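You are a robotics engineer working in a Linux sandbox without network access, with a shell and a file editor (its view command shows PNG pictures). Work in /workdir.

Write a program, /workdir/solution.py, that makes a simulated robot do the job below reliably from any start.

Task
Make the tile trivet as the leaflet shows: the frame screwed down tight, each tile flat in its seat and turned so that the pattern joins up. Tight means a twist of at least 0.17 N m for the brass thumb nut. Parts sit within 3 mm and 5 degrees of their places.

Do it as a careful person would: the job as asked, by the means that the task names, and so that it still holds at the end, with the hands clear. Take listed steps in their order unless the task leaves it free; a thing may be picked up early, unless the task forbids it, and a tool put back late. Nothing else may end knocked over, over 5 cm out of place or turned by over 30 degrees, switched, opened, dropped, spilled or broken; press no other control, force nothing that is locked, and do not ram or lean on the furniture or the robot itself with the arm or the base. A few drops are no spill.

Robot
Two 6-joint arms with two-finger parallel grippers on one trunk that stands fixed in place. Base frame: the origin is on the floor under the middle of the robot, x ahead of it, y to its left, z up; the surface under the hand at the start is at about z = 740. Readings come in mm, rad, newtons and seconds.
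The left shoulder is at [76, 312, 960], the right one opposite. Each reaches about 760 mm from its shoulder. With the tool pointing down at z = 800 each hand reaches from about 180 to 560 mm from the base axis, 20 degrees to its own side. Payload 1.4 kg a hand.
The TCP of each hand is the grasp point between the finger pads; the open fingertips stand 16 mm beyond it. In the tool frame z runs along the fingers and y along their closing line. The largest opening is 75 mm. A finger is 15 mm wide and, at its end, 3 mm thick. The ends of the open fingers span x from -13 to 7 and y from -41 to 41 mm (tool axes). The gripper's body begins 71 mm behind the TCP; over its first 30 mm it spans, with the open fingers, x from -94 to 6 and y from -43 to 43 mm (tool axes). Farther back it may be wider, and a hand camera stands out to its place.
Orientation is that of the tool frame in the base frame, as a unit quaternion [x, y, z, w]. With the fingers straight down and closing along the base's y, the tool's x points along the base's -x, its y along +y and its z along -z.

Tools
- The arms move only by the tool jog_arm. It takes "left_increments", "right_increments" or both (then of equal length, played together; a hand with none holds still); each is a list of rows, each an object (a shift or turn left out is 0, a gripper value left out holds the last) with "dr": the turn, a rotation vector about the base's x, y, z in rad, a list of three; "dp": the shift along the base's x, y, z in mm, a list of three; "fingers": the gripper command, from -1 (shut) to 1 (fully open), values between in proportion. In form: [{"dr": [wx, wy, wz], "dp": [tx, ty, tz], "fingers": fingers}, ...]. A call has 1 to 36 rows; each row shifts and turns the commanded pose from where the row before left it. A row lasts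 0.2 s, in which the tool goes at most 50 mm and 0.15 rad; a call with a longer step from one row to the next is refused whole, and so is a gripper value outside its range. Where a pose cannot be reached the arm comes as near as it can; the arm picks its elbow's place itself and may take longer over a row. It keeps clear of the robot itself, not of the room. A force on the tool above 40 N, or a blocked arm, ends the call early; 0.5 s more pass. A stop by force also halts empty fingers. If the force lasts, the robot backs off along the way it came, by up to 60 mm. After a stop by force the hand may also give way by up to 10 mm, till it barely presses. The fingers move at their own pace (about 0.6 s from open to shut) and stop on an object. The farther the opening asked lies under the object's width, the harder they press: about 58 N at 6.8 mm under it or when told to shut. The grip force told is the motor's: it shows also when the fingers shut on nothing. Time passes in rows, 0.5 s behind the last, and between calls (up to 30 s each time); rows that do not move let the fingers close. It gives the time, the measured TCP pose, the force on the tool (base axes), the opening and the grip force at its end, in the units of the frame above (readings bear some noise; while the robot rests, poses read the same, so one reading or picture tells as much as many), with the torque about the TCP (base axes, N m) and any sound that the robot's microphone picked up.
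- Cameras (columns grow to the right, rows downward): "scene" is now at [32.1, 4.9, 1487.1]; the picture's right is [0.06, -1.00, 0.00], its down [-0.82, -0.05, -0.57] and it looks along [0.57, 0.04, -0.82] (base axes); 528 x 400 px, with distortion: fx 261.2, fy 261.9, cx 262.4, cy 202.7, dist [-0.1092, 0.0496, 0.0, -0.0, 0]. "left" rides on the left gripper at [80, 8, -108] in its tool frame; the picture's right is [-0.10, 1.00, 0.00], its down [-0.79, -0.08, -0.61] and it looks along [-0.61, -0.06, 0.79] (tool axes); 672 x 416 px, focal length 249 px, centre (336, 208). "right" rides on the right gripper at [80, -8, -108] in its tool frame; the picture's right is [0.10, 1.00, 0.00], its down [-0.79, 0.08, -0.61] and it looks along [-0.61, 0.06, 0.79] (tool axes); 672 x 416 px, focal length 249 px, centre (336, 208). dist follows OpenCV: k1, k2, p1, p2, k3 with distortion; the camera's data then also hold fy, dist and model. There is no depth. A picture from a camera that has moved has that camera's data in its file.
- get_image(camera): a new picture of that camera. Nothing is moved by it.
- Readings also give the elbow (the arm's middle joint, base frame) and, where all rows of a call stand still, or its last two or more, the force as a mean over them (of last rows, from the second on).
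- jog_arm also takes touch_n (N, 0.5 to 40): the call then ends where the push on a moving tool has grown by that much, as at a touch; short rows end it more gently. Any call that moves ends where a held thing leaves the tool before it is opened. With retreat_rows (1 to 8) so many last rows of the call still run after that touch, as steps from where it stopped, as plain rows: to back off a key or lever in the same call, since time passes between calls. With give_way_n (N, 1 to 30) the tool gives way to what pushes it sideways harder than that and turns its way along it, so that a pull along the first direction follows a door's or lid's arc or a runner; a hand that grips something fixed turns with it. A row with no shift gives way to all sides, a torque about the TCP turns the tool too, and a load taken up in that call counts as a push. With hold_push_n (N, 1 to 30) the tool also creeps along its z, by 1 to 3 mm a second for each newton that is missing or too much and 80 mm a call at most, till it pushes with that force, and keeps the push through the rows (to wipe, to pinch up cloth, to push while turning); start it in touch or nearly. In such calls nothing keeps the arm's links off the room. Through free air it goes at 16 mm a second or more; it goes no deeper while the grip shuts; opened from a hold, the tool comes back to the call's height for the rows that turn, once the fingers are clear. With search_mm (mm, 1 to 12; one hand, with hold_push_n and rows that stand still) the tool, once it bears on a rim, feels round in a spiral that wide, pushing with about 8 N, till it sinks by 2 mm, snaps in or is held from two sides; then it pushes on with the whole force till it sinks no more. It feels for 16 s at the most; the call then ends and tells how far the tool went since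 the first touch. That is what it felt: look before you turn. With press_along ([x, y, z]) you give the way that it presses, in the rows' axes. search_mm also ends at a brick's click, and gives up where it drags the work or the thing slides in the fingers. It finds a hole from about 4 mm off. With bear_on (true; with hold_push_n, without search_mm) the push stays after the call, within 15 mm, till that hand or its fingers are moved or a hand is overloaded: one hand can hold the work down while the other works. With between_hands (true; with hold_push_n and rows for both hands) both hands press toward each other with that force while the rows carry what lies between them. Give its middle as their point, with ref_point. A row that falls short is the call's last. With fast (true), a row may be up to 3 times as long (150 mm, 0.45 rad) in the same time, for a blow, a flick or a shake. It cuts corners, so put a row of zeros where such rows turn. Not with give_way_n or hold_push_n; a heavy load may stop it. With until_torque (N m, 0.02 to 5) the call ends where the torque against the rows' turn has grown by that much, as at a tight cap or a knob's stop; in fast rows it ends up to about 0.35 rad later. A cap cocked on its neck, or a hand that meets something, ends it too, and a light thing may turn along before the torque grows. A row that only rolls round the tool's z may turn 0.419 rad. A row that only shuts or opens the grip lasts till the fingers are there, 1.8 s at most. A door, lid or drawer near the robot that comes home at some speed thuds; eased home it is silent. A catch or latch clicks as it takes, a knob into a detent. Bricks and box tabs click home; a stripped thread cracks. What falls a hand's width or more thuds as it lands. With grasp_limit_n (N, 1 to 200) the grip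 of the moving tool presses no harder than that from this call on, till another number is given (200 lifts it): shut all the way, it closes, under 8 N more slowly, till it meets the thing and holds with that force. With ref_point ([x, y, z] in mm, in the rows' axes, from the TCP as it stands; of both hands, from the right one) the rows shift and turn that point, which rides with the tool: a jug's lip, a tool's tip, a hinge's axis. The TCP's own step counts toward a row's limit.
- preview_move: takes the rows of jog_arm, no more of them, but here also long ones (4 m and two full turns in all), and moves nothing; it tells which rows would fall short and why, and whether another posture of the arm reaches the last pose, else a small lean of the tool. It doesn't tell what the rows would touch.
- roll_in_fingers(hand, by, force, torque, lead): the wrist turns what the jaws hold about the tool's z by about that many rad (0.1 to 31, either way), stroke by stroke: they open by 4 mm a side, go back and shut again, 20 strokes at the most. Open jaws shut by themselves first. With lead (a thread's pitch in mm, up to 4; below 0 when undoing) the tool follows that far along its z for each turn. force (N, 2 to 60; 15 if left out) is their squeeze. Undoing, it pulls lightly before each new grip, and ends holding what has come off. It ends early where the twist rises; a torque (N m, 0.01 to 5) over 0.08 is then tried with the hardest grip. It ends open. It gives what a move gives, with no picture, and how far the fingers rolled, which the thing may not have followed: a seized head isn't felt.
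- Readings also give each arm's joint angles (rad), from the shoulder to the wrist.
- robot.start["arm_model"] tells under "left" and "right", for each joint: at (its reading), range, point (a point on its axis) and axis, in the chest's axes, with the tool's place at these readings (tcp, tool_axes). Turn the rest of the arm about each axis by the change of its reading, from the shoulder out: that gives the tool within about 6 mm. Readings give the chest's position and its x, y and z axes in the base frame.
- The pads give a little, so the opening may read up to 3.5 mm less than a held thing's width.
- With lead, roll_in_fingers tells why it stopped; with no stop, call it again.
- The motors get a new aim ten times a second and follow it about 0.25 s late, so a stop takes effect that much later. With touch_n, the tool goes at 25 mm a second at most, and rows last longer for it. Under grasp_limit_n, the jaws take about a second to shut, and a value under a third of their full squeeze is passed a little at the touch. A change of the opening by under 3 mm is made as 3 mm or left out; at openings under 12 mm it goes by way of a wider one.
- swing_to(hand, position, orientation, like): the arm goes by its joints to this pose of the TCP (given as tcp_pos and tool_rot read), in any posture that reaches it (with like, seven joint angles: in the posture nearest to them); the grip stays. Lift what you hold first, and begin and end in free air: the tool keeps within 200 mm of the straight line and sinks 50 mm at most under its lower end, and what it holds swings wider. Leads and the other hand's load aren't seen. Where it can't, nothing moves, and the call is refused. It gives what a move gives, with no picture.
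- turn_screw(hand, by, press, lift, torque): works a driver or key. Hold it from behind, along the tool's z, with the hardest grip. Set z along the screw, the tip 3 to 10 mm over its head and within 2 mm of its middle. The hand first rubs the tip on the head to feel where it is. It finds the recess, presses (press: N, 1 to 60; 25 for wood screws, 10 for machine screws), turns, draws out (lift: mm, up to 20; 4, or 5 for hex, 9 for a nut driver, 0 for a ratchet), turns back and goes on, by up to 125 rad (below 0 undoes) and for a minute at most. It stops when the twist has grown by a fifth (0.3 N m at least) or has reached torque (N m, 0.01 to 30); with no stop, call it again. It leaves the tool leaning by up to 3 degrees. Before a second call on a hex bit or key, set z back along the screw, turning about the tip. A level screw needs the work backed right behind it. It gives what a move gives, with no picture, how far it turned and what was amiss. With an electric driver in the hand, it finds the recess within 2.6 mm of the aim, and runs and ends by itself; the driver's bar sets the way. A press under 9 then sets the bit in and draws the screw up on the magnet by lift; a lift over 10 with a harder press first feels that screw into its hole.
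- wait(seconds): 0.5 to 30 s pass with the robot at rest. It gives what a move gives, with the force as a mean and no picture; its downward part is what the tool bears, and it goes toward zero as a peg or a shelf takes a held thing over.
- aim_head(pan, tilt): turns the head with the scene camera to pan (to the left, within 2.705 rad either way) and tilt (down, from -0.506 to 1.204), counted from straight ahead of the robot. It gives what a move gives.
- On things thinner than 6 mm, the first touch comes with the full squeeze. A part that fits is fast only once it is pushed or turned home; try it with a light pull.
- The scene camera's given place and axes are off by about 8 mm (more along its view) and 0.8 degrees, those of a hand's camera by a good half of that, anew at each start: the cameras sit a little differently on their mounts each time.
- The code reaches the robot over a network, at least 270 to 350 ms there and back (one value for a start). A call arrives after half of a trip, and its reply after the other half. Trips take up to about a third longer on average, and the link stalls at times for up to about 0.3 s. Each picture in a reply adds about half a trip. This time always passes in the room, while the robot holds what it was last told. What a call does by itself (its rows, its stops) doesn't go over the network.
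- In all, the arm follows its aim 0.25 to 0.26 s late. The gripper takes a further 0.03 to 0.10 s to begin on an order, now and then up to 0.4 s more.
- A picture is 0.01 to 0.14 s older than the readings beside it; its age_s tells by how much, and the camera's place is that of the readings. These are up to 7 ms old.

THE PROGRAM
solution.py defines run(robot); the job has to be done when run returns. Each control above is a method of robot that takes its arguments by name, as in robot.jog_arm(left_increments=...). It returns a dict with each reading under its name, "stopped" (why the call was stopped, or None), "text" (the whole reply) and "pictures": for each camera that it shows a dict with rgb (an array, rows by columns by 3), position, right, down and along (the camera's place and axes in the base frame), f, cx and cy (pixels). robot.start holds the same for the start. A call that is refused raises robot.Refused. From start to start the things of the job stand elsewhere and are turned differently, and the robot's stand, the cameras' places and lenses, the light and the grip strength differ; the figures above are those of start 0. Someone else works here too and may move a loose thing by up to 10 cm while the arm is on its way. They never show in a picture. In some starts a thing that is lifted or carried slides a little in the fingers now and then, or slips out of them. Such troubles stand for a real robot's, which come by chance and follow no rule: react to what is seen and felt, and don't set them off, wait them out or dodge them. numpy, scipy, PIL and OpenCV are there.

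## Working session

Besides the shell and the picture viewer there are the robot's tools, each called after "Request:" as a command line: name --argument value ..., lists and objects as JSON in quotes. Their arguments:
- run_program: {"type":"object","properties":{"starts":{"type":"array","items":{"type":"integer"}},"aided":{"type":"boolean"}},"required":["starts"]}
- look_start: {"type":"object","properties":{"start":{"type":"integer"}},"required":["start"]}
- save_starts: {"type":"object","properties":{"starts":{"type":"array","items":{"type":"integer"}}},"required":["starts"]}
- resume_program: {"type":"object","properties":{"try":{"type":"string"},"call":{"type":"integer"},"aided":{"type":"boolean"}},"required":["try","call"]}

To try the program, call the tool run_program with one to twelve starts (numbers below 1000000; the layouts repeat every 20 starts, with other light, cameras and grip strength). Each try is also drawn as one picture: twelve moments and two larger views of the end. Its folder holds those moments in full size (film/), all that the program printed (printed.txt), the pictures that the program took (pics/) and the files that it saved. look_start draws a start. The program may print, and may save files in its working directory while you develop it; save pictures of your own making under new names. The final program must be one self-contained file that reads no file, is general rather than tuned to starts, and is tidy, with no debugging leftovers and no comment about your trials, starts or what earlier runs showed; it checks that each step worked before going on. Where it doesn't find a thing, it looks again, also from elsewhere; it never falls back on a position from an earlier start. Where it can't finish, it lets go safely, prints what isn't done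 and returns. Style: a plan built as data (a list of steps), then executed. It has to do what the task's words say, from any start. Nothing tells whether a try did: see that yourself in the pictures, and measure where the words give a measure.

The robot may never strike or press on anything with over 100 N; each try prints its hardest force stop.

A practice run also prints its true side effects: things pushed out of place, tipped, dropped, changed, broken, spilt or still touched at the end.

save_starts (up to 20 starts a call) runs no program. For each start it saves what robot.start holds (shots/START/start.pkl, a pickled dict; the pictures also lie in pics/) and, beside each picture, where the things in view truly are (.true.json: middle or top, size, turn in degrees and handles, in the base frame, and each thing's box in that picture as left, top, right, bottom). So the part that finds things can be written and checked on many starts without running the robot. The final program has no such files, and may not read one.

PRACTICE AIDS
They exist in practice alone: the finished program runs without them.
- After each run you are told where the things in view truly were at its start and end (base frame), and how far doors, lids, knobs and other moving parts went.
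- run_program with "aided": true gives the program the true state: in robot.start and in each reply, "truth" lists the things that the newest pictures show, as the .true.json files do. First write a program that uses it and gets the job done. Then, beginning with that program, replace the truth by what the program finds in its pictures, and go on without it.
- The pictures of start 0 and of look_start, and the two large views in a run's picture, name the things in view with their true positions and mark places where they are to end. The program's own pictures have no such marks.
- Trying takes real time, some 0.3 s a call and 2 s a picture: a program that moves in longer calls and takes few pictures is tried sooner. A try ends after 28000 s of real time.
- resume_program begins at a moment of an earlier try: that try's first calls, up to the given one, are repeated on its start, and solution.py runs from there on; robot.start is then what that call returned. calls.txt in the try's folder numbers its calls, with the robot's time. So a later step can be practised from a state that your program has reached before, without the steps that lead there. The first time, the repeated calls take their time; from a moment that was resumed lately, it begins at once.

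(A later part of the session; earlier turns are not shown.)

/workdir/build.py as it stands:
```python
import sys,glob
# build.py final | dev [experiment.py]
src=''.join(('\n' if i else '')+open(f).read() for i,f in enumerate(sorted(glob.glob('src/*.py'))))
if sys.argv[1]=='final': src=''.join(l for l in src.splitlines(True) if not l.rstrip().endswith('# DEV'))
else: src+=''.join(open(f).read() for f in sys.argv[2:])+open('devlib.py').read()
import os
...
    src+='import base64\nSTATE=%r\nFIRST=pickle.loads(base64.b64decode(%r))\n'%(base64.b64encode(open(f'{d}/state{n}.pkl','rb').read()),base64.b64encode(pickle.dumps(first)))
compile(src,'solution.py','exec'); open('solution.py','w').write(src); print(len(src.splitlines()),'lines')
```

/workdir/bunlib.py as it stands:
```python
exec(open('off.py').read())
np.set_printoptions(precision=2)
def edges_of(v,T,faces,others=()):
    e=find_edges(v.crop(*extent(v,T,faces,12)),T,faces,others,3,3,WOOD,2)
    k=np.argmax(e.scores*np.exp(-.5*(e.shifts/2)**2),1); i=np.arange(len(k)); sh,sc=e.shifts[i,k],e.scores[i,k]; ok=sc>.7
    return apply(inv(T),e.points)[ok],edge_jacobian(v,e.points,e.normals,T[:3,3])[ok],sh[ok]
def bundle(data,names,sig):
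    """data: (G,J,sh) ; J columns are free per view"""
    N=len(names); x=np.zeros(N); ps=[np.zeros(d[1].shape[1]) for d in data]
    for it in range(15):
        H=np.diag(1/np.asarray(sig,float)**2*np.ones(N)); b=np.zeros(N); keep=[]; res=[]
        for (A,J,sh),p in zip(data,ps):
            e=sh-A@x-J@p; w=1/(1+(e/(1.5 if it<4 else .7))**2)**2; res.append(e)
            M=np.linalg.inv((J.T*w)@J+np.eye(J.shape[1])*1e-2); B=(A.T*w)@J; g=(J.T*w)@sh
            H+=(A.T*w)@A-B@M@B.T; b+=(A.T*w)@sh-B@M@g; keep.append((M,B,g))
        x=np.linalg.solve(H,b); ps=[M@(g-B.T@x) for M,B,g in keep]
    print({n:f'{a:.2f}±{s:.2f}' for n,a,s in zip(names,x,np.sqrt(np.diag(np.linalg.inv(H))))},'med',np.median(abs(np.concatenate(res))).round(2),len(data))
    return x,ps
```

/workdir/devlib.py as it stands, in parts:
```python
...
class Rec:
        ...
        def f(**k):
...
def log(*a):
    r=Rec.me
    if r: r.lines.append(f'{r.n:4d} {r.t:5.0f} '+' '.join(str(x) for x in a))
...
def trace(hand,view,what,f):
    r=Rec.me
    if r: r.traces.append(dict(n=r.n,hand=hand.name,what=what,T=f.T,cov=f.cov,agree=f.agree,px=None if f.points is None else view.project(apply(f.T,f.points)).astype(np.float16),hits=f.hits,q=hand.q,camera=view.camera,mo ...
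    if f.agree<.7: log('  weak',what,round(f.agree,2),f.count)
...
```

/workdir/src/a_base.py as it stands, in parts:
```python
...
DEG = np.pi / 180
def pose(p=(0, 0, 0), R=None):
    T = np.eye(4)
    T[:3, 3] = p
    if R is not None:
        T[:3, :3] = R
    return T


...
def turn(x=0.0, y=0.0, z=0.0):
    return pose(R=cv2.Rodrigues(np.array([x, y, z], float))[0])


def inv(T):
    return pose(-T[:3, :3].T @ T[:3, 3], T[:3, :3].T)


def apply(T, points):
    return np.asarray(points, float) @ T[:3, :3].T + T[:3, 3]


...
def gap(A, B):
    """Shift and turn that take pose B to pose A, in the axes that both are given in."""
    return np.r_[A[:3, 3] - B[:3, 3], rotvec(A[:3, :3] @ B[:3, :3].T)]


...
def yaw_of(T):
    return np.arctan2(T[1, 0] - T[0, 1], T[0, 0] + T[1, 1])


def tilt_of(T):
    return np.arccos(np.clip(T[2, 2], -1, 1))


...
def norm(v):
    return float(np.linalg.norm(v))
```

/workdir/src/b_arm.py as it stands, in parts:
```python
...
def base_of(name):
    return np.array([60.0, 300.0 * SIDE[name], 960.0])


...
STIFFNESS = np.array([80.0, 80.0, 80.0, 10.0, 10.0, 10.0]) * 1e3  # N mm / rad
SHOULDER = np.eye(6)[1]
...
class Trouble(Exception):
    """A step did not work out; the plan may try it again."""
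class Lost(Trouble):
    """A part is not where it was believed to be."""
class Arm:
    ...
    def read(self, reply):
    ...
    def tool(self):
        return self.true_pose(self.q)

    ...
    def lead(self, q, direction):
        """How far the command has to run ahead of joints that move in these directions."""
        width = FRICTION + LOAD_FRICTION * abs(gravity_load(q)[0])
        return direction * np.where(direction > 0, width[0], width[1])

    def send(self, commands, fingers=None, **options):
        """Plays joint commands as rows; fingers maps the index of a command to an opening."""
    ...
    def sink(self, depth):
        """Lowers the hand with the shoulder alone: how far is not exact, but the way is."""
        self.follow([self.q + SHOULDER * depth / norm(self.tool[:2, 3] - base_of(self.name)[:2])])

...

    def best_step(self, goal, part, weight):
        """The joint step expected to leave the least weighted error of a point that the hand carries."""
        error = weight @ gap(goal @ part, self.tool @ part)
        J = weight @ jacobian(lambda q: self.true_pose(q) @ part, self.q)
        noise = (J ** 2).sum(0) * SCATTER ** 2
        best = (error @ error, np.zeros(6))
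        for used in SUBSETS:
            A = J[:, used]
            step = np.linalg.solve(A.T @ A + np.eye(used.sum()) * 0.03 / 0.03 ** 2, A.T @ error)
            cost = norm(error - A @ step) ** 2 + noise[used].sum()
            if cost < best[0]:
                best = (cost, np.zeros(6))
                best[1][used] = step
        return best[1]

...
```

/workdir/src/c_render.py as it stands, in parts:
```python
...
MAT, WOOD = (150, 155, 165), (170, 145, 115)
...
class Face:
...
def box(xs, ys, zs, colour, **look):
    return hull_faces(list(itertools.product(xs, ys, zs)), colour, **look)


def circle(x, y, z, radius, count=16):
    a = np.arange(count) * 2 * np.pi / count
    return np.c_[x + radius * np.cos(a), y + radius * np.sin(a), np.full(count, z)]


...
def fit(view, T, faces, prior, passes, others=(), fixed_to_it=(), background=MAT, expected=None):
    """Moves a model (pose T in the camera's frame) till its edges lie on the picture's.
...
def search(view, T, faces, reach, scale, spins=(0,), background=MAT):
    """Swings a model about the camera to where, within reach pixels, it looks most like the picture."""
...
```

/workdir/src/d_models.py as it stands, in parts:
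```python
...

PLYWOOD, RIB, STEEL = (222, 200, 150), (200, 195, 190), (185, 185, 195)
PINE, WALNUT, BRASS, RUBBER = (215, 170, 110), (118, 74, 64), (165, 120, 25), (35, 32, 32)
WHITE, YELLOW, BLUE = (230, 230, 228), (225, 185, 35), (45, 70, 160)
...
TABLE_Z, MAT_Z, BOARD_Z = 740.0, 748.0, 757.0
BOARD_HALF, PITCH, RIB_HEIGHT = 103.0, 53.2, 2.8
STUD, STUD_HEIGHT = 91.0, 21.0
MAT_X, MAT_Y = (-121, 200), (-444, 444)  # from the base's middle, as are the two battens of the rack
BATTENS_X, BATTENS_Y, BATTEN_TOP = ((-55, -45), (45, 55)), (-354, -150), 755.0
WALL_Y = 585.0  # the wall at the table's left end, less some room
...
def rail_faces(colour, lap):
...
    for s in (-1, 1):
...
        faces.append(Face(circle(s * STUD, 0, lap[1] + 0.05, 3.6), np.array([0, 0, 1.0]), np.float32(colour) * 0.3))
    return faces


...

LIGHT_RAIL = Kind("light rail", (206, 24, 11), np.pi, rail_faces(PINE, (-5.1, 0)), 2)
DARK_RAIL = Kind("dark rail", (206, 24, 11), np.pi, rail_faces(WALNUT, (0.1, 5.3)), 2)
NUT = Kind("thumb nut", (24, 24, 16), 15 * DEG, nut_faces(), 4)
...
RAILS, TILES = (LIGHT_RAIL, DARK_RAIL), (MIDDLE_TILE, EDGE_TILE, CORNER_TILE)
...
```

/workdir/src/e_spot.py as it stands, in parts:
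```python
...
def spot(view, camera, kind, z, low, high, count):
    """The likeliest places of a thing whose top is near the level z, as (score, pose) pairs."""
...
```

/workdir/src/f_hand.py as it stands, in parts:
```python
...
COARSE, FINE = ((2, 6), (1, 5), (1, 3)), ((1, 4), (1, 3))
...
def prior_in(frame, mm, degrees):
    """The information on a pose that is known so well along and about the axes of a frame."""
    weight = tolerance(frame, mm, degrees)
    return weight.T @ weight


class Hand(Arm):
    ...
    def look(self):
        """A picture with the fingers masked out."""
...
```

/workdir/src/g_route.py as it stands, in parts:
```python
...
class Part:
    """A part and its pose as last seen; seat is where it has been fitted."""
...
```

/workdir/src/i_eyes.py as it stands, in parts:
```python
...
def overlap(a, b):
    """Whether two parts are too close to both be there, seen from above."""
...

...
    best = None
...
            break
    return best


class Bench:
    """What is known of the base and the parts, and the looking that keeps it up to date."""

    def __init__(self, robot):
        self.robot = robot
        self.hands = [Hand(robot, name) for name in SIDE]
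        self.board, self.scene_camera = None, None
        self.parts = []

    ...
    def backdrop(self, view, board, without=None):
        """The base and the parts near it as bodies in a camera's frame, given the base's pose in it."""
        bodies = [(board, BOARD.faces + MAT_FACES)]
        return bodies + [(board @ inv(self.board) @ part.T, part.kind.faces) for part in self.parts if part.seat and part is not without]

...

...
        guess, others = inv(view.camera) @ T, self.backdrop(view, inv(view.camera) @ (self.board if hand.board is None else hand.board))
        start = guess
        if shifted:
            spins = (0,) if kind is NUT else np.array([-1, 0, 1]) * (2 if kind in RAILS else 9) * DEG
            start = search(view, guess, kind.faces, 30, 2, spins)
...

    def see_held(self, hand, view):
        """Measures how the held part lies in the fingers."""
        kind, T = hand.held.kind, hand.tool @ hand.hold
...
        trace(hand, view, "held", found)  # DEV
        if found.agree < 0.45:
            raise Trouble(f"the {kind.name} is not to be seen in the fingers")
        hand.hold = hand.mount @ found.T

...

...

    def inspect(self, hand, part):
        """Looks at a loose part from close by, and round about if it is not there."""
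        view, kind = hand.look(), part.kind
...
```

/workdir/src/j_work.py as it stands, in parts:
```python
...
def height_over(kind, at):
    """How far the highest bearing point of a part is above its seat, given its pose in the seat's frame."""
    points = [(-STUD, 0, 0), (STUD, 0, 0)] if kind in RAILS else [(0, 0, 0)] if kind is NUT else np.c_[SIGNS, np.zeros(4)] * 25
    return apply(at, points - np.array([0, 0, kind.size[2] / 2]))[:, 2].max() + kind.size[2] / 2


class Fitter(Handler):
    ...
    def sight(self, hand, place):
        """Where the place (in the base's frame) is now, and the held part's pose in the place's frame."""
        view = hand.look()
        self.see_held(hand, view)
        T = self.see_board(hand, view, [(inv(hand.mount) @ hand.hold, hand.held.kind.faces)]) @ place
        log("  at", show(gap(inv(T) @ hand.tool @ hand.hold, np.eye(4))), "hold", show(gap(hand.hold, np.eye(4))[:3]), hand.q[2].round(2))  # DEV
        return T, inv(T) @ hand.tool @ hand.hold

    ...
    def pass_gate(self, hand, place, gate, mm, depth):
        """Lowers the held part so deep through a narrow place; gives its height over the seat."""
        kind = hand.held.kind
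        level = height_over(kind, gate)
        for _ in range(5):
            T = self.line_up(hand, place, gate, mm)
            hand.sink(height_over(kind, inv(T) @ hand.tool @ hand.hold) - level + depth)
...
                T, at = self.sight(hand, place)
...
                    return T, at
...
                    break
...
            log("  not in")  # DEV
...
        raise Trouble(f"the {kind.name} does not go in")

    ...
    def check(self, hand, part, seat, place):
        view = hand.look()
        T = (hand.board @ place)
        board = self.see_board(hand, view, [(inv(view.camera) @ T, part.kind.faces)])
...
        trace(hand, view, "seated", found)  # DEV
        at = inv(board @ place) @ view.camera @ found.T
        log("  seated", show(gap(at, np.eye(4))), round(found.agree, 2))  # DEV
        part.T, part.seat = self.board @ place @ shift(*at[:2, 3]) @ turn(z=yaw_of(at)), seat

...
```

```bash
cd /workdir
python3 - <<'EOF'
p='src/d_models.py'; s=open(p).read()
s=s.replace('''    faces = box((-78.2, 78.2), (-12, 12), (-5.5, 5.5), colour)
    for s in (-1, 1):
        faces += box((s * 78.2, s * BOARD_HALF), (-12, 12), lap, colour)
        faces.append(Face(circle(s * STUD, 0, lap[1] + 0.05, 3.55),''','''    faces = box((-78.35, 78.35), (-12, 12), (-5.1, 5.3), colour)
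    for s in (-1, 1):
        faces += box((s * 78.35, s * BOARD_HALF), (-12, 12), lap, colour)
        faces.append(Face(circle(s * STUD, 0, lap[1] + 0.05, 3.6),''')
s=s.replace("rail_faces(PINE, (-5.5, 0))","rail_faces(PINE, (-5.1, 0))").replace("rail_faces(WALNUT, (0, 5.5))","rail_faces(WALNUT, (0.1, 5.3))")
s=s.replace("(100, 62, 52)","(118, 74, 64)").replace("(150, 148, 150)","(185, 185, 195)")
open(p,'w').write(s)

p='src/i_eyes.py'; s=open(p).read()
a=s.index("    def see_part("); 
s=s[:a]+'''    def see_part(self, hand, view, kind, T, mm, degrees, passes=FINE, shifted=False):
        """Fits a part that is expected at T, so exactly along and about its axes; shifted, some way off."""
        guess, others = inv(view.camera) @ T, self.backdrop(view, inv(view.camera) @ (self.board if hand.board is None else hand.board))
        start = guess
        if shifted:
            spins = (0,) if kind is NUT else np.array([-1, 0, 1]) * (2 if kind in RAILS else 9) * DEG
            start = search(view, guess, kind.faces, 30, 2, spins)
        prior = prior_in(guess, mm, (*degrees[:2], 0.1) if kind is NUT else degrees)
        return fit(view, start, kind.faces, prior, passes, others, background=WOOD, expected=guess)

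    def see_held(self, hand, view):
        """Measures how the held part lies in the fingers."""
        kind, T = hand.held.kind, hand.tool @ hand.hold
        found = best_fit(self.see_part(hand, view, kind, T, [mm] * 3, [degrees] * 3, passes, shifted)
                         for mm, degrees, passes, shifted in ((1.5, 2, FINE, False), (4, 6, COARSE, False), (6, 10, COARSE, True)))
        trace(hand, view, "held", found)  # DEV
        if found.agree < 0.45:
            raise Trouble(f"the {kind.name} is not to be seen in the fingers")
        hand.hold = hand.mount @ found.T

    def lying_flat(self, kind, T):
        """The pose of a part at about T if it lies flat on what is under it."""
        x, y, _ = apply(inv(self.board), T[:3, 3])
        level = MAT_Z if MAT_X[0] < x < MAT_X[1] and MAT_Y[0] < y < MAT_Y[1] else TABLE_Z
        if kind in RAILS and abs(x) < 50 and BATTENS_Y[0] < y < BATTENS_Y[1]:
            level = BATTEN_TOP
        if max(abs(x), abs(y)) < BOARD_HALF:
            level = T[2, 3] - kind.size[2] / 2
        return pose((*T[:2, 3], level + kind.size[2] / 2)) @ turn(z=yaw_of(T))

    def see_lying(self, hand, view, kind, T):
        """Fits a loose part near T: lying flat if that explains the picture, else tilted."""
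        flat = self.lying_flat(kind, T)
        level = [(flat, (8, 8, 2.5), (0.7, 0.7, 8), shifted) for shifted in (False, True)]
        tilted = [(start, (8, 8, 4), (8, 8, 8), shifted) for start in (T, flat) for shifted in (False, True)]
        trials = level if kind in RAILS else tilted[:1] + level + tilted[1:] if tilt_of(T) > 3 * DEG else level + tilted[2:]
        return best_fit((self.see_part(hand, view, kind, start, mm, degrees, COARSE, shifted) for start, mm, degrees, shifted in trials), 0.88)

    def inspect(self, hand, part):
        """Looks at a loose part from close by, and round about if it is not there."""
        view, kind = hand.look(), part.kind
        found = self.see_lying(hand, view, kind, part.T)
        if found.agree < 0.62:
            log("  part again", round(found.agree, 2))  # DEV
            middle = part.T[:3, 3]
            others = [other for other in self.parts if other is not part]
            for score, T in spot(view, view.camera, kind, middle[2] + kind.size[2] / 2, middle[:2] - 170, middle[:2] + 170, 5):
                if score > 0.15 and not any(overlap(Part(kind, T), other) for other in others if other.kind is kind or kind is NUT):
                    found = max(found, self.see_lying(hand, view, kind, T), key=lambda f: f.agree)
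        trace(hand, view, "part", found)  # DEV
        if found.agree < 0.55:
            raise Lost(f"the {kind.name} is not where it was")
        part.T = view.camera @ found.T
'''
s=s.replace('''class Bench:''','''def best_fit(fits, enough=0.75):
    """The first of the fits that is good enough; a later one has to be clearly better to count."""
    best = None
    for found in fits:
        if best is None or found.agree > best.agree + 0.04:
            best = found
        if best.agree >= enough:
            break
    return best


class Bench:''')
open(p,'w').write(s)

p='src/b_arm.py'; s=open(p).read()
s=s.replace('''    def best_step(''','''    def wiggle(self, press, sway, turns=2):
        """Bears down with so many newtons and sways the wrist in a circle, so that a part finds its way."""
        start, out = self.q, norm(self.tool[:2, 3] - base_of(self.name)[:2])
        down = self.lead(start, SHOULDER) + SHOULDER * press * out / STIFFNESS[1]
        width = self.lead(start, np.ones(6)) * 1.25 + sway / np.array([np.inf, np.inf, np.inf, 240, 170, 250])
        angles = np.arange(8 * turns) * np.pi / 4
        rounds = [start + down + width * [0, 0, 0, np.cos(a), np.sin(a), np.sin(1.5 * a)] for a in angles]
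        self.send(rounds + [start + down] * 2 + [start])
        self.send([self.q])

    def best_step(''')
open(p,'w').write(s)

p='src/j_work.py'; s=open(p).read()
s=s.replace('''            for _ in range(2):
                T, at = self.sight(hand, place)
                if height_over(kind, at) < level - 1.3:
                    return T, at
                hand.sink(2.5)
            log("  not in")  # DEV
            hand.sink(-5)
''','''            for sway in (2, 4, 0):
                T, at = self.sight(hand, place)
                if height_over(kind, at) < level - 2:
                    return T, at
                if not sway or norm(gap(at, gate)[:2]) > 3.5:
                    break
                log("  wiggle")  # DEV
                hand.wiggle(1.5, sway)
            log("  not in")  # DEV
            hand.sink(-7)
''')
s=s.replace("found = self.see_part(hand, view, part.kind, board @ place, 3, 4)","found = self.see_part(hand, view, part.kind, board @ place, (2, 2, 3), (3, 3, 2))")
open(p,'w').write(s)
p='build.py'; s=open(p).read()
s=s.replace("compile(src","""import os
if os.environ.get('RESUME'):
    import base64,pickle
    d,n=os.environ['RESUME'].split(':'); d=glob.glob('runs/'+d)[0]
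    first=pickle.load(open(d+'/rec.pkl','rb'))['start']
    src+='import base64\\nSTATE=%r\\nFIRST=pickle.loads(base64.b64decode(%r))\\n'%(base64.b64encode(open(f'{d}/state{n}.pkl','rb').read()),base64.b64encode(pickle.dumps(first)))
compile(src""")
open(p,'w').write(s)
EOF
python3 build.py dev e1.py
```

```text
1700 lines
```

Request:
run_program --starts '[0,13,11,3]'

```text
start 0: the program ran to its end; ended at 268 s after 148 calls; force stops 0; side effects: none; picture: runs/013_start0/film.png
truly, at the start (base frame, mm): light frame rail middle [533.0, -143.0, 760.0], turned 0.0 degrees; light frame rail middle [533.0, -255.0, 760.0], turned 0.0 degrees; dark frame rail middle [533.0, -199.0, 760.0], turned 0.0 degrees; dark frame rail middle [533.0, -311.0, 760.0], turned 0.0 degrees; middle tile middle [466.0, 195.0, 754.0], turned 91.0 degrees; edge tile middle [364.0, 341.0, 746.0], turned -4.0 degrees; edge tile middle [505.0, 303.0, 754.0], turned -94.0 degrees; edge tile middle [530.0, 208.0, 754.0], turned -178.0 degrees; edge tile middle [631.0, 179.0, 754.0], turned -75.0 degrees; corner tile middle [528.0, 480.0, 752.0], turned -139.0 degrees; corner tile middle [490.0, 392.0, 754.0], turned -80.0 degrees; corner tile middle [691.0, 287.0, 754.0], turned 180.0 degrees; corner tile middle [574.0, 368.0, 754.0], turned -9.0 degrees; brass thumb nut middle [441.0, -407.0, 756.0], turned -55.0 degrees; brass thumb nut middle [512.0, -416.0, 756.0], turned 60.0 degrees; brass thumb nut middle [590.0, -398.0, 756.0], turned 38.0 degrees
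truly, at the end (base frame, mm): light frame rail middle [441.0, 24.0, 763.0], turned 90.0 degrees; light frame rail middle [623.0, 25.0, 763.0], turned 90.0 degrees; dark frame rail middle [532.0, -66.0, 763.0], turned 0.0 degrees; dark frame rail middle [532.0, 115.0, 763.0], turned 0.0 degrees; middle tile middle [466.0, 195.0, 754.0], turned 91.0 degrees; edge tile middle [364.0, 341.0, 746.0], turned -4.0 degrees; edge tile middle [505.0, 303.0, 754.0], turned -94.0 degrees; edge tile middle [530.0, 208.0, 754.0], turned -178.0 degrees; edge tile middle [631.0, 179.0, 754.0], turned -75.0 degrees; corner tile middle [528.0, 480.0, 752.0], turned -139.0 degrees; corner tile middle [490.0, 392.0, 754.0], turned -80.0 degrees; corner tile middle [691.0, 287.0, 754.0], turned 180.0 degrees; corner tile middle [574.0, 368.0, 754.0], turned -9.0 degrees; brass thumb nut middle [441.0, -407.0, 756.0], turned -55.0 degrees; brass thumb nut middle [512.0, -416.0, 756.0], turned 60.0 degrees; brass thumb nut middle [590.0, -398.0, 756.0], turned 38.0 degrees
calls 148 time 267.5 cpu 20

start 13: the program ran to its end; ended at 247 s after 120 calls; force stops 0; side effects: trivet rail4 is still touched; picture: runs/013_start13/film.png
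truly, at the start (base frame, mm): light frame rail middle [533.0, -93.0, 760.0], turned 0.0 degrees; light frame rail middle [533.0, -205.0, 760.0], turned 0.0 degrees; dark frame rail middle [533.0, -149.0, 760.0], turned 0.0 degrees; dark frame rail middle [533.0, -261.0, 760.0], turned 0.0 degrees; middle tile middle [448.0, 258.0, 754.0], turned -86.0 degrees; edge tile middle [423.0, 489.0, 754.0], turned -73.0 degrees; edge tile middle [257.0, 377.0, 746.0], turned -72.0 degrees; edge tile middle [530.0, 303.0, 754.0], turned -151.0 degrees; edge tile middle [650.0, 223.0, 754.0], turned -67.0 degrees; corner tile middle [454.0, 380.0, 754.0], turned -87.0 degrees; corner tile middle [530.0, 430.0, 754.0], turned -87.0 degrees; corner tile middle [694.0, 353.0, 754.0], turned 71.0 degrees; corner tile middle [631.0, 501.0, 754.0], turned 142.0 degrees; brass thumb nut middle [399.0, -197.0, 748.0], turned -73.0 degrees; brass thumb nut middle [373.0, -391.0, 748.0], turned 173.0 degrees; brass thumb nut middle [662.0, -317.0, 756.0], turned 134.0 degrees
truly, at the end (base frame, mm): light frame rail middle [624.0, 75.0, 763.0], turned -90.0 degrees; light frame rail middle [441.0, 74.0, 763.0], turned 90.0 degrees; dark frame rail middle [533.0, -149.0, 760.0], turned 0.0 degrees; dark frame rail middle [535.0, 175.0, 793.0], turned 48.0 degrees; middle tile middle [448.0, 258.0, 754.0], turned -86.0 degrees; edge tile middle [423.0, 489.0, 754.0], turned -73.0 degrees; edge tile middle [257.0, 377.0, 746.0], turned -72.0 degrees; edge tile middle [530.0, 303.0, 754.0], turned -151.0 degrees; edge tile middle [650.0, 223.0, 754.0], turned -67.0 degrees; corner tile middle [454.0, 380.0, 754.0], turned -87.0 degrees; corner tile middle [631.0, 501.0, 754.0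], turned 142.0 degrees; brass thumb nut middle [399.0, -197.0, 748.0], turned -73.0 degrees; brass thumb nut middle [373.0, -391.0, 748.0], turned 173.0 degrees; brass thumb nut middle [662.0, -317.0, 756.0], turned 134.0 degrees; brass thumb nut middle [675.0, -238.0, 756.0], turned 120.0 degrees; trivet base middle [532.0, 75.0, 763.0], turned -90.0 degrees
                   ~~~~~~~~~~~^^^^^^
  File "solution.py", line 1620, in install
    return self.insert(move.hand, seat, inv(self.board) @ move.end, move.grip)
           ~~~~~~~~~~~^^^^^^^^^^^^^^^^^^^^^^^^^^^^^^^^^^^^^^^^^^^^^^^^^^^^^^^^
  File "solution.py", line 1591, in insert
    T, at = self.pass_gate(hand, place, shift(z=seat.entry) @ tip, 0.7, 4)
            ~~~~~~~~~~~~~~^^^^^^^^^^^^^^^^^^^^^^^^^^^^^^^^^^^^^^^^^^^^^^^^
  File "solution.py", line 1570, in pass_gate
    T = self.line_up(hand, place, gate, mm)
  File "solution.py", line 1559, in line_up
    raise Trouble(f"the {hand.held.kind.name} has turned in the fingers")
<run_path>.Trouble: the dark rail has turned in the fingers

calls 120 time 246.9 cpu 18

start 11: the program ran to its end; ended at 208 s after 112 calls; force stops 0; side effects: none; picture: runs/013_start11/film.png
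truly, at the start (base frame, mm): light frame rail middle [533.0, -193.0, 760.0], turned 0.0 degrees; light frame rail middle [533.0, -305.0, 760.0], turned 0.0 degrees; dark frame rail middle [533.0, -249.0, 760.0], turned 0.0 degrees; dark frame rail middle [533.0, -361.0, 760.0], turned 0.0 degrees; middle tile middle [431.0, 136.0, 754.0], turned 153.0 degrees; edge tile middle [457.0, 394.0, 754.0], turned 170.0 degrees; edge tile middle [530.0, 244.0, 754.0], turned -93.0 degrees; edge tile middle [540.0, 129.0, 754.0], turned 80.0 degrees; edge tile middle [677.0, 252.0, 754.0], turned 145.0 degrees; corner tile middle [317.0, 335.0, 746.0], turned 71.0 degrees; corner tile middle [404.0, 238.0, 752.0], turned -10.0 degrees; corner tile middle [612.0, 158.0, 754.0], turned -94.0 degrees; corner tile middle [607.0, 377.0, 754.0], turned 81.0 degrees; brass thumb nut middle [443.0, -518.0, 748.0], turned 163.0 degrees; brass thumb nut middle [395.0, -400.0, 751.0], turned -82.0 degrees; brass thumb nut middle [535.0, -484.0, 751.0], turned 81.0 degrees
truly, at the end (base frame, mm): light frame rail middle [441.0, -26.0, 763.0], turned 90.0 degrees; light frame rail middle [624.0, -26.0, 763.0], turned 90.0 degrees; dark frame rail middle [533.0, -249.0, 760.0], turned 0.0 degrees; dark frame rail middle [552.0, -300.0, 760.0], turned -15.0 degrees; middle tile middle [431.0, 136.0, 754.0], turned 153.0 degrees; edge tile middle [457.0, 394.0, 754.0], turned 170.0 degrees; edge tile middle [530.0, 244.0, 754.0], turned -93.0 degrees; edge tile middle [540.0, 129.0, 754.0], turned 80.0 degrees; edge tile middle [677.0, 252.0, 754.0], turned 145.0 degrees; corner tile middle [317.0, 335.0, 746.0], turned 71.0 degrees; corner tile middle [404.0, 238.0, 752.0],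 turned -10.0 degrees; corner tile middle [612.0, 158.0, 754.0], turned -94.0 degrees; corner tile middle [607.0, 377.0, 754.0], turned 81.0 degrees; brass thumb nut middle [443.0, -518.0, 748.0], turned 163.0 degrees; brass thumb nut middle [395.0, -400.0, 751.0], turned -82.0 degrees; brass thumb nut middle [535.0, -484.0, 751.0], turned 81.0 degrees
^^^^^^^^^^^^
  File "solution.py", line 266, in follow
    self.send(commands + [commands[-1]] * 2 + [path[-1]], None if opening is None else {opening_at: opening})
    ~~~~~~~~~^^^^^^^^^^^^^^^^^^^^^^^^^^^^^^^^^^^^^^^^^^^^^^^^^^^^^^^^^^^^^^^^^^^^^^^^^^^^^^^^^^^^^^^^^^^^^^^^
  File "solution.py", line 1675, in _logged
    q0=self.q.copy(); e=self.boost.copy(); _send(self,c,*a,**k)
                                           ~~~~~^^^^^^^^^^^^^^^
  File "solution.py", line 231, in send
    raise Trouble(f"the {self.name} arm was stopped: {why}")
<run_path>.Trouble: the right arm was stopped: stopped in row 10 (right hand): the held thing left the tool; the commanded pose is now the measured one

calls 112 time 207.7 cpu 18

start 3: the program ran to its end; ended at 275 s after 150 calls; force stops 0; side effects: none; picture: runs/013_start3/film.png
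truly, at the start (base frame, mm): light frame rail middle [533.0, -243.0, 760.0], turned 0.0 degrees; light frame rail middle [533.0, -355.0, 760.0], turned 0.0 degrees; dark frame rail middle [533.0, -299.0, 760.0], turned 0.0 degrees; dark frame rail middle [533.0, -411.0, 760.0], turned 0.0 degrees; middle tile middle [467.0, 99.0, 754.0], turned -53.0 degrees; edge tile middle [458.0, 203.0, 754.0], turned 71.0 degrees; edge tile middle [532.0, 329.0, 754.0], turned 86.0 degrees; edge tile middle [569.0, 116.0, 754.0], turned -142.0 degrees; edge tile middle [673.0, 197.0, 754.0], turned 84.0 degrees; corner tile middle [431.0, 365.0, 754.0], turned -169.0 degrees; corner tile middle [355.0, 260.0, 746.0], turned 83.0 degrees; corner tile middle [683.0, 118.0, 754.0], turned -123.0 degrees; corner tile middle [701.0, 271.0, 754.0], turned -24.0 degrees; brass thumb nut middle [495.0, -566.0, 748.0], turned -101.0 degrees; brass thumb nut middle [402.0, -499.0, 749.0], turned -13.0 degrees; brass thumb nut middle [701.0, -434.0, 756.0], turned -43.0 degrees
truly, at the end (base frame, mm): light frame rail middle [623.0, -75.0, 763.0], turned 90.0 degrees; light frame rail middle [442.0, -76.0, 763.0], turned 90.0 degrees; dark frame rail middle [532.0, 16.0, 767.0], turned 0.0 degrees; dark frame rail middle [532.0, -166.0, 766.0], turned 0.0 degrees; middle tile middle [467.0, 99.0, 754.0], turned -53.0 degrees; edge tile middle [458.0, 203.0, 754.0], turned 71.0 degrees; edge tile middle [532.0, 329.0, 754.0], turned 86.0 degrees; edge tile middle [569.0, 116.0, 754.0], turned -142.0 degrees; edge tile middle [673.0, 197.0, 754.0], turned 84.0 degrees; corner tile middle [431.0, 365.0, 754.0], turned -169.0 degrees; corner tile middle [355.0, 260.0, 746.0],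 turned 83.0 degrees; corner tile middle [683.0, 118.0, 754.0], turned -123.0 degrees; corner tile middle [701.0, 271.0, 754.0], turned -24.0 degrees; brass thumb nut middle [495.0, -566.0, 748.0], turned -101.0 degrees; brass thumb nut middle [402.0, -499.0, 749.0], turned -13.0 degrees; brass thumb nut middle [701.0, -434.0, 756.0], turned -43.0 degrees
calls 150 time 274.2 cpu 20
```

```bash
cd /workdir; for s in 0 3; do echo == $s; grep -v "found\|cal \|miss\|tip off\|with \|CHECK" runs/013_start$s/log.txt | cut -c1-110| sed 's/hold \[.*//' ; done; for s in 13 11; do echo == $s; grep -v "found\|cal \|miss" runs/013_start$s/log.txt | grep -A26 "TAKE dark" | grep -v "File\|~\|\^"| cut -c1-150; done
```

```text
== 0
   5     8 board 0.7016640305519104 [554.  36. 757.] 0.8810916179337231 [544.3  36.6 768. ]
  20    37 calibration [ -3.1   6.2  14.7 -12.9  35.8  -5.2  -3.4 -12.    6.3   8.7   1.3] [0.1 -0.1 0.1 | -0.
  36    70 calibration [ 11.   13.6   2.1  40.  -38.7   4.2  -0.9  -6.6  17.7  11.8   1. ] [0.2 -0.2 0.1 | -0.
  38    77 TAKE light rail right lean44 side0 az0 tip[-42.1   0.   -2.9] final cost9.4
  49   106   closed 22.9 57.9
  51   108   hold off [-0.9 -0.2 0.0 | 0.5 -0.3 -0.3] 22.9
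  51   108 INSERT far rail rest 0.0 slant 18.000000000000007
  53   115   at [-3.5 2.1 22.5 | -16.4 0.6 -0.7] 
  55   118   at [-0.1 0.3 25.5 | -17.2 -0.4 -0.2] 
  57   120   at [-0.2 0.9 23.6 | -16.9 -0.3 -0.1] 
  59   122   at [-0.3 1.9 20.3 | -16.8 -0.2 -0.1] 
  59   122   wiggle
  62   128   at [0.4 0.9 14.6 | -16.8 -0.3 0.0] 
  65   133   seated [-0.3 0.5 -0.5 | 0.1 0.1 0.1] 0.92
  65   133 TAKE light rail right lean10 side0 az0 tip[-31.7   0.   -2.9] final cost3.3
  78   153   closed 23.2 57.6
  80   155   hold off [0.2 -0.2 -0.7 | 0.6 0.2 0.1] 23.2
  80   155 INSERT near rail rest 0.0 slant 0.0
  82   162   at [-2.4 -2.1 26.9 | -0.0 0.6 -0.8] 
  84   164   at [-0.2 -0.1 21.6 | 0.5 0.1 0.1] 
  86   166   at [-0.2 -0.0 21.6 | 0.6 0.1 0.0] 
  88   168   at [-0.2 -0.2 22.1 | 0.6 0.1 -0.0] 
  90   170   at [-0.7 0.6 16.2 | 1.1 0.3 -0.1] 
  92   173   at [-0.7 0.6 3.6 | 0.8 -0.8 -0.1] 
  95   178   seated [-0.8 0.8 0.1 | -0.2 -0.3 -0.1] 1.0
  95   178 TAKE dark rail right lean44 side0 az0 tip[-27.1   0.   -2.9] final cost5.0
 102   192   closed 23.2 57.7
 104   195   hold off [-1.1 -0.2 -0.1 | -0.0 -0.3 0.0] 23.2
 104   195 INSERT left rail rest 0.0 slant 0.0
 106   202   at [-0.2 -0.0 18.4 | -0.6 0.8 0.7] 
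 108   204   at [0.7 0.7 18.9 | 0.2 0.5 -0.2] 
 110   206   at [0.3 -0.7 11.4 | -0.0 0.6 -0.3] 
 112   209   weak held 0.69 170
 112   209   at [0.7 -0.8 1.8 | -0.1 0.2 -0.1] 
 115   214   seated [0.3 -1.0 -0.6 | -0.1 0.1 -0.2] 0.89
 115   214 TAKE dark rail right lean10 side0 az0 tip[-31.7   0.   -2.9] final cost3.3
 126   231   closed 23.2 57.8
 128   233   hold off [0.9 -0.2 -1.2 | 0.3 -0.5 0.0] 23.2
 128   233 INSERT right rail rest 0.0 slant 0.0
 130   238   at [-3.8 -1.8 19.7 | -0.4 1.4 0.4] 
 132   240   at [1.1 0.8 17.7 | -0.6 0.6 0.2] 
 134   242   at [1.0 0.9 17.3 | -0.4 0.9 0.1] 
 136   244   at [0.7 -0.5 16.2 | -2.0 -0.0 0.2] 
 138   247   at [-0.0 -0.7 15.3 | -2.0 0.3 0.2] 
 138   247   wiggle
 141   253   at [-0.9 -0.8 6.7 | -2.0 0.7 0.1] 
 143   256   at [-0.5 0.1 3.3 | -0.0 -0.9 0.2] 
 146   261   seated [-0.9 -0.1 0.4 | 0.1 0.7 -0.1] 0.91
 148   268 cpu 20
== 3
   5     7 board 0.8160839080810547 [510. -80. 757.] 0.8652751423149905 [520.2 -80.4 740.6]
  20    36 calibration [ -6.8   5.4   5.1   4.   14.7 -33.8   5.    3.2 -10.   -0.9   2.8] [0.2 -0.7 0.1 | -0.
  36    73 calibration [ -4.1   3.2   4.9 -46.2  -6.9   1.1   0.7 -16.  -30.2  -3.6   0.4] [-0.0 0.1 -0.0 | 0.
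  38    79 TAKE light rail right lean34 side0 az0 tip[-28.5   0.   -2.9] final cost9.2
  45   104   closed 23.0 54.8
  47   106   hold off [-0.1 -0.6 -0.6 | 0.6 -0.6 0.4] 23.0
  47   106 INSERT far rail rest 0.0 slant 18.000000000000007
  49   113   at [-2.3 2.1 22.3 | -16.6 0.7 -0.6] 
  51   115   at [0.2 2.8 22.0 | -16.9 -0.0 0.4] 
  53   116   at [-0.4 3.6 20.2 | -16.7 0.1 0.0] 
  55   119   at [0.0 1.4 23.1 | -17.4 -0.0 -0.1] 
  57   122   at [-0.5 4.0 19.5 | -16.9 0.0 0.0] 
  57   122   wiggle
  60   128   at [-0.1 3.3 19.4 | -17.2 -0.1 0.0] 
  60   128   wiggle
  63   134   at [-0.0 1.0 14.6 | -17.3 0.0 0.1] 
  66   140   seated [-0.6 0.3 -0.0 | 0.0 0.0 -0.1] 0.92
  66   140 TAKE light rail right lean10 side0 az0 tip[-31.7   0.   -2.9] final cost3.4
  76   158   closed 23.3 55.0
  78   160   hold off [-0.6 -0.0 0.3 | -0.2 0.1 -0.3] 23.3
  78   160 INSERT near rail rest 0.0 slant 0.0
  80   166   at [0.5 -0.1 25.6 | 0.5 0.7 -0.4] 
  82   169   at [0.4 0.1 20.0 | 1.7 0.4 0.1] 
  84   171   at [0.9 -0.8 22.9 | 1.3 0.2 0.1] 
  86   173   at [-0.3 1.0 15.4 | 2.3 0.8 0.2] 
  88   176   at [-0.7 -0.0 0.4 | -0.1 -0.5 -0.1] 
  91   182   seated [-0.8 -0.2 -0.1 | 0.3 -0.1 -0.1] 0.96
  91   182 TAKE dark rail right lean34 side0 az0 tip[-28.5   0.   -2.9] final cost4.1
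 100   198   closed 23.0 54.8
 102   201   hold off [1.2 -0.0 -0.7 | -0.2 0.3 0.0] 23.0
 102   201 INSERT left rail rest 0.0 slant 0.0
 104   206   at [-2.5 1.4 19.7 | -0.2 0.7 0.7] 
 106   209   at [0.9 -0.6 17.6 | -0.6 -0.4 -0.3] 
 108   210   at [-0.0 1.2 17.3 | -0.2 -0.1 0.0] 
 110   212   at [0.1 0.8 17.5 | -0.3 -0.1 0.1] 
 112   215   at [-0.5 -0.2 12.7 | -0.6 0.1 -0.1] 
 114   218   weak held 0.68 200
 114   218   at [0.1 0.1 5.0 | -0.2 -0.2 0.1] 
 117   223   seated [-3.4 0.1 3.0 | 0.4 1.5 0.1] 0.77
 117   223 TAKE dark rail right lean10 side0 az0 tip[-31.7   0.   -2.9] final cost3.3
 133   246   closed 23.5 55.3
 135   249   hold off [-0.0 0.0 -0.8 | -0.9 -0.0 0.2] 23.5
 135   249 INSERT right rail rest 0.0 slant 0.0
 137   254   at [-2.4 3.4 20.0 | -0.4 0.7 0.9] 
 139   256   at [3.1 0.9 16.9 | -0.8 -0.5 0.4] 
 141   258   at [1.2 0.4 17.4 | -1.5 -0.6 -0.1] 
 143   260   at [-0.1 -0.2 11.1 | -1.2 -0.5 -0.1] 
 145   264   at [-0.0 0.0 8.9 | -1.7 1.1 0.1] 
 148   268   seated [-0.7 0.4 3.5 | 6.8 0.7 -0.0] 0.78
 150   274 cpu 20
== 13
  90   180 TAKE dark rail right lean10 side0 az0 tip[-31.7   0.   -2.9] to [290.   0.] cost6.6
  92   186   with right lean10 side0 az1 tip[-31.7   0.   -2.9] to [290.   0.] cost6.6 [519.3 -265.5 756.8 | 0.1 -0.1 0.8]
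  94   189   tip off [-1.0 2.9 0.1 | 0.1 0.0 -0.0]
  96   191   tip off [-0.1 0.1 12.1 | -0.1 -0.0 -0.3]
  98   194   tip off [-0.1 0.0 -0.5 | 0.1 -0.1 -0.2]
  99   196   closed 23.5 52.3
 101   198   hold off [-0.2 0.1 -0.5 | 0.5 0.0 -0.1] 23.5
 106   213 TAKE dark rail left lean10 side0 az-90 tip[-31.7   0.   -2.9] final cost4.2
 109   227   with left lean10 side0 az-91 tip[-31.7   0.   -2.9] final cost3.3 [289.7 -3.9 745.9 | 0.5 -0.4 89.2]
 111   230   tip off [-1.4 5.0 -1.9 | 1.2 0.8 0.1]
 113   232   tip off [0.3 -0.4 12.4 | -0.2 0.6 -0.1]
 115   235   tip off [-0.2 2.0 -0.5 | -0.4 0.2 0.1]
 116   237   closed 23.5 51.8
 118   239   hold off [-2.0 -0.0 0.1 | 31.8 -0.8 177.0] 23.5
 118   239 INSERT left rail rest 0.0 slant 0.0
 120   247   at [2.1 8.8 27.5 | 7.0 -0.9 47.9] hold [-27.8 -0.0 19.8] 0.62
 120   247 Traceback (most recent call last):
    try: (globals().get('experiment') or _run)(r)
    for seat in SEATS[:4]: job.install(seat); checkpoint(job,seat.name)
    return self.insert(move.hand, seat, inv(self.board) @ move.end, move.grip)
    T, at = self.pass_gate(hand, place, shift(z=seat.entry) @ tip, 0.7, 4)
    T = self.line_up(hand, place, gate, mm)
    raise Trouble(f"the {hand.held.kind.name} has turned in the fingers")
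<run_path>.Trouble: the dark rail has turned in the fingers
== 11
  93   178 TAKE dark rail right lean34 side0 az0 tip[-28.5   0.   -2.9] final cost4.1
  95   185   with right lean34 side0 az0 tip[-28.5   0.   -2.9] final cost4.1 [536.0 -352.1 761.5 | 0.1 0.1 0.3]
  97   187   tip off [-2.6 0.1 1.2 | 0.6 0.7 -0.5]
  99   189   tip off [-0.3 -0.0 14.0 | 0.4 0.1 0.1]
 101   192   tip off [0.3 -0.4 2.1 | 0.2 -0.2 0.0]
 104   195   tip off [-3.1 -0.8 0.6 | -1.1 0.8 -0.1]
 107   198   tip off [-2.1 0.4 0.9 | -0.8 0.5 -0.1]
 108   200   closed 22.9 59.1
 110   203   hold off [-1.5 -0.2 1.7 | -0.2 -0.6 0.3] 22.9
 110   203 INSERT left rail rest 0.0 slant 0.0
 111   207 STOPPED stopped in row 10 (right hand): the held thing left the tool; the commanded pose is now the measured one
 112   208 Traceback (most recent call last):
    try: (globals().get('experiment') or _run)(r)
    for seat in SEATS[:4]: job.install(seat); checkpoint(job,seat.name)
    return self.insert(move.hand, seat, inv(self.board) @ move.end, move.grip)
    hand.travel(self.board @ place @ shift(z=seat.entry + 9) @ tip @ inv(hand.hold))
    self.follow(up + across + down, opening, len(up))
```

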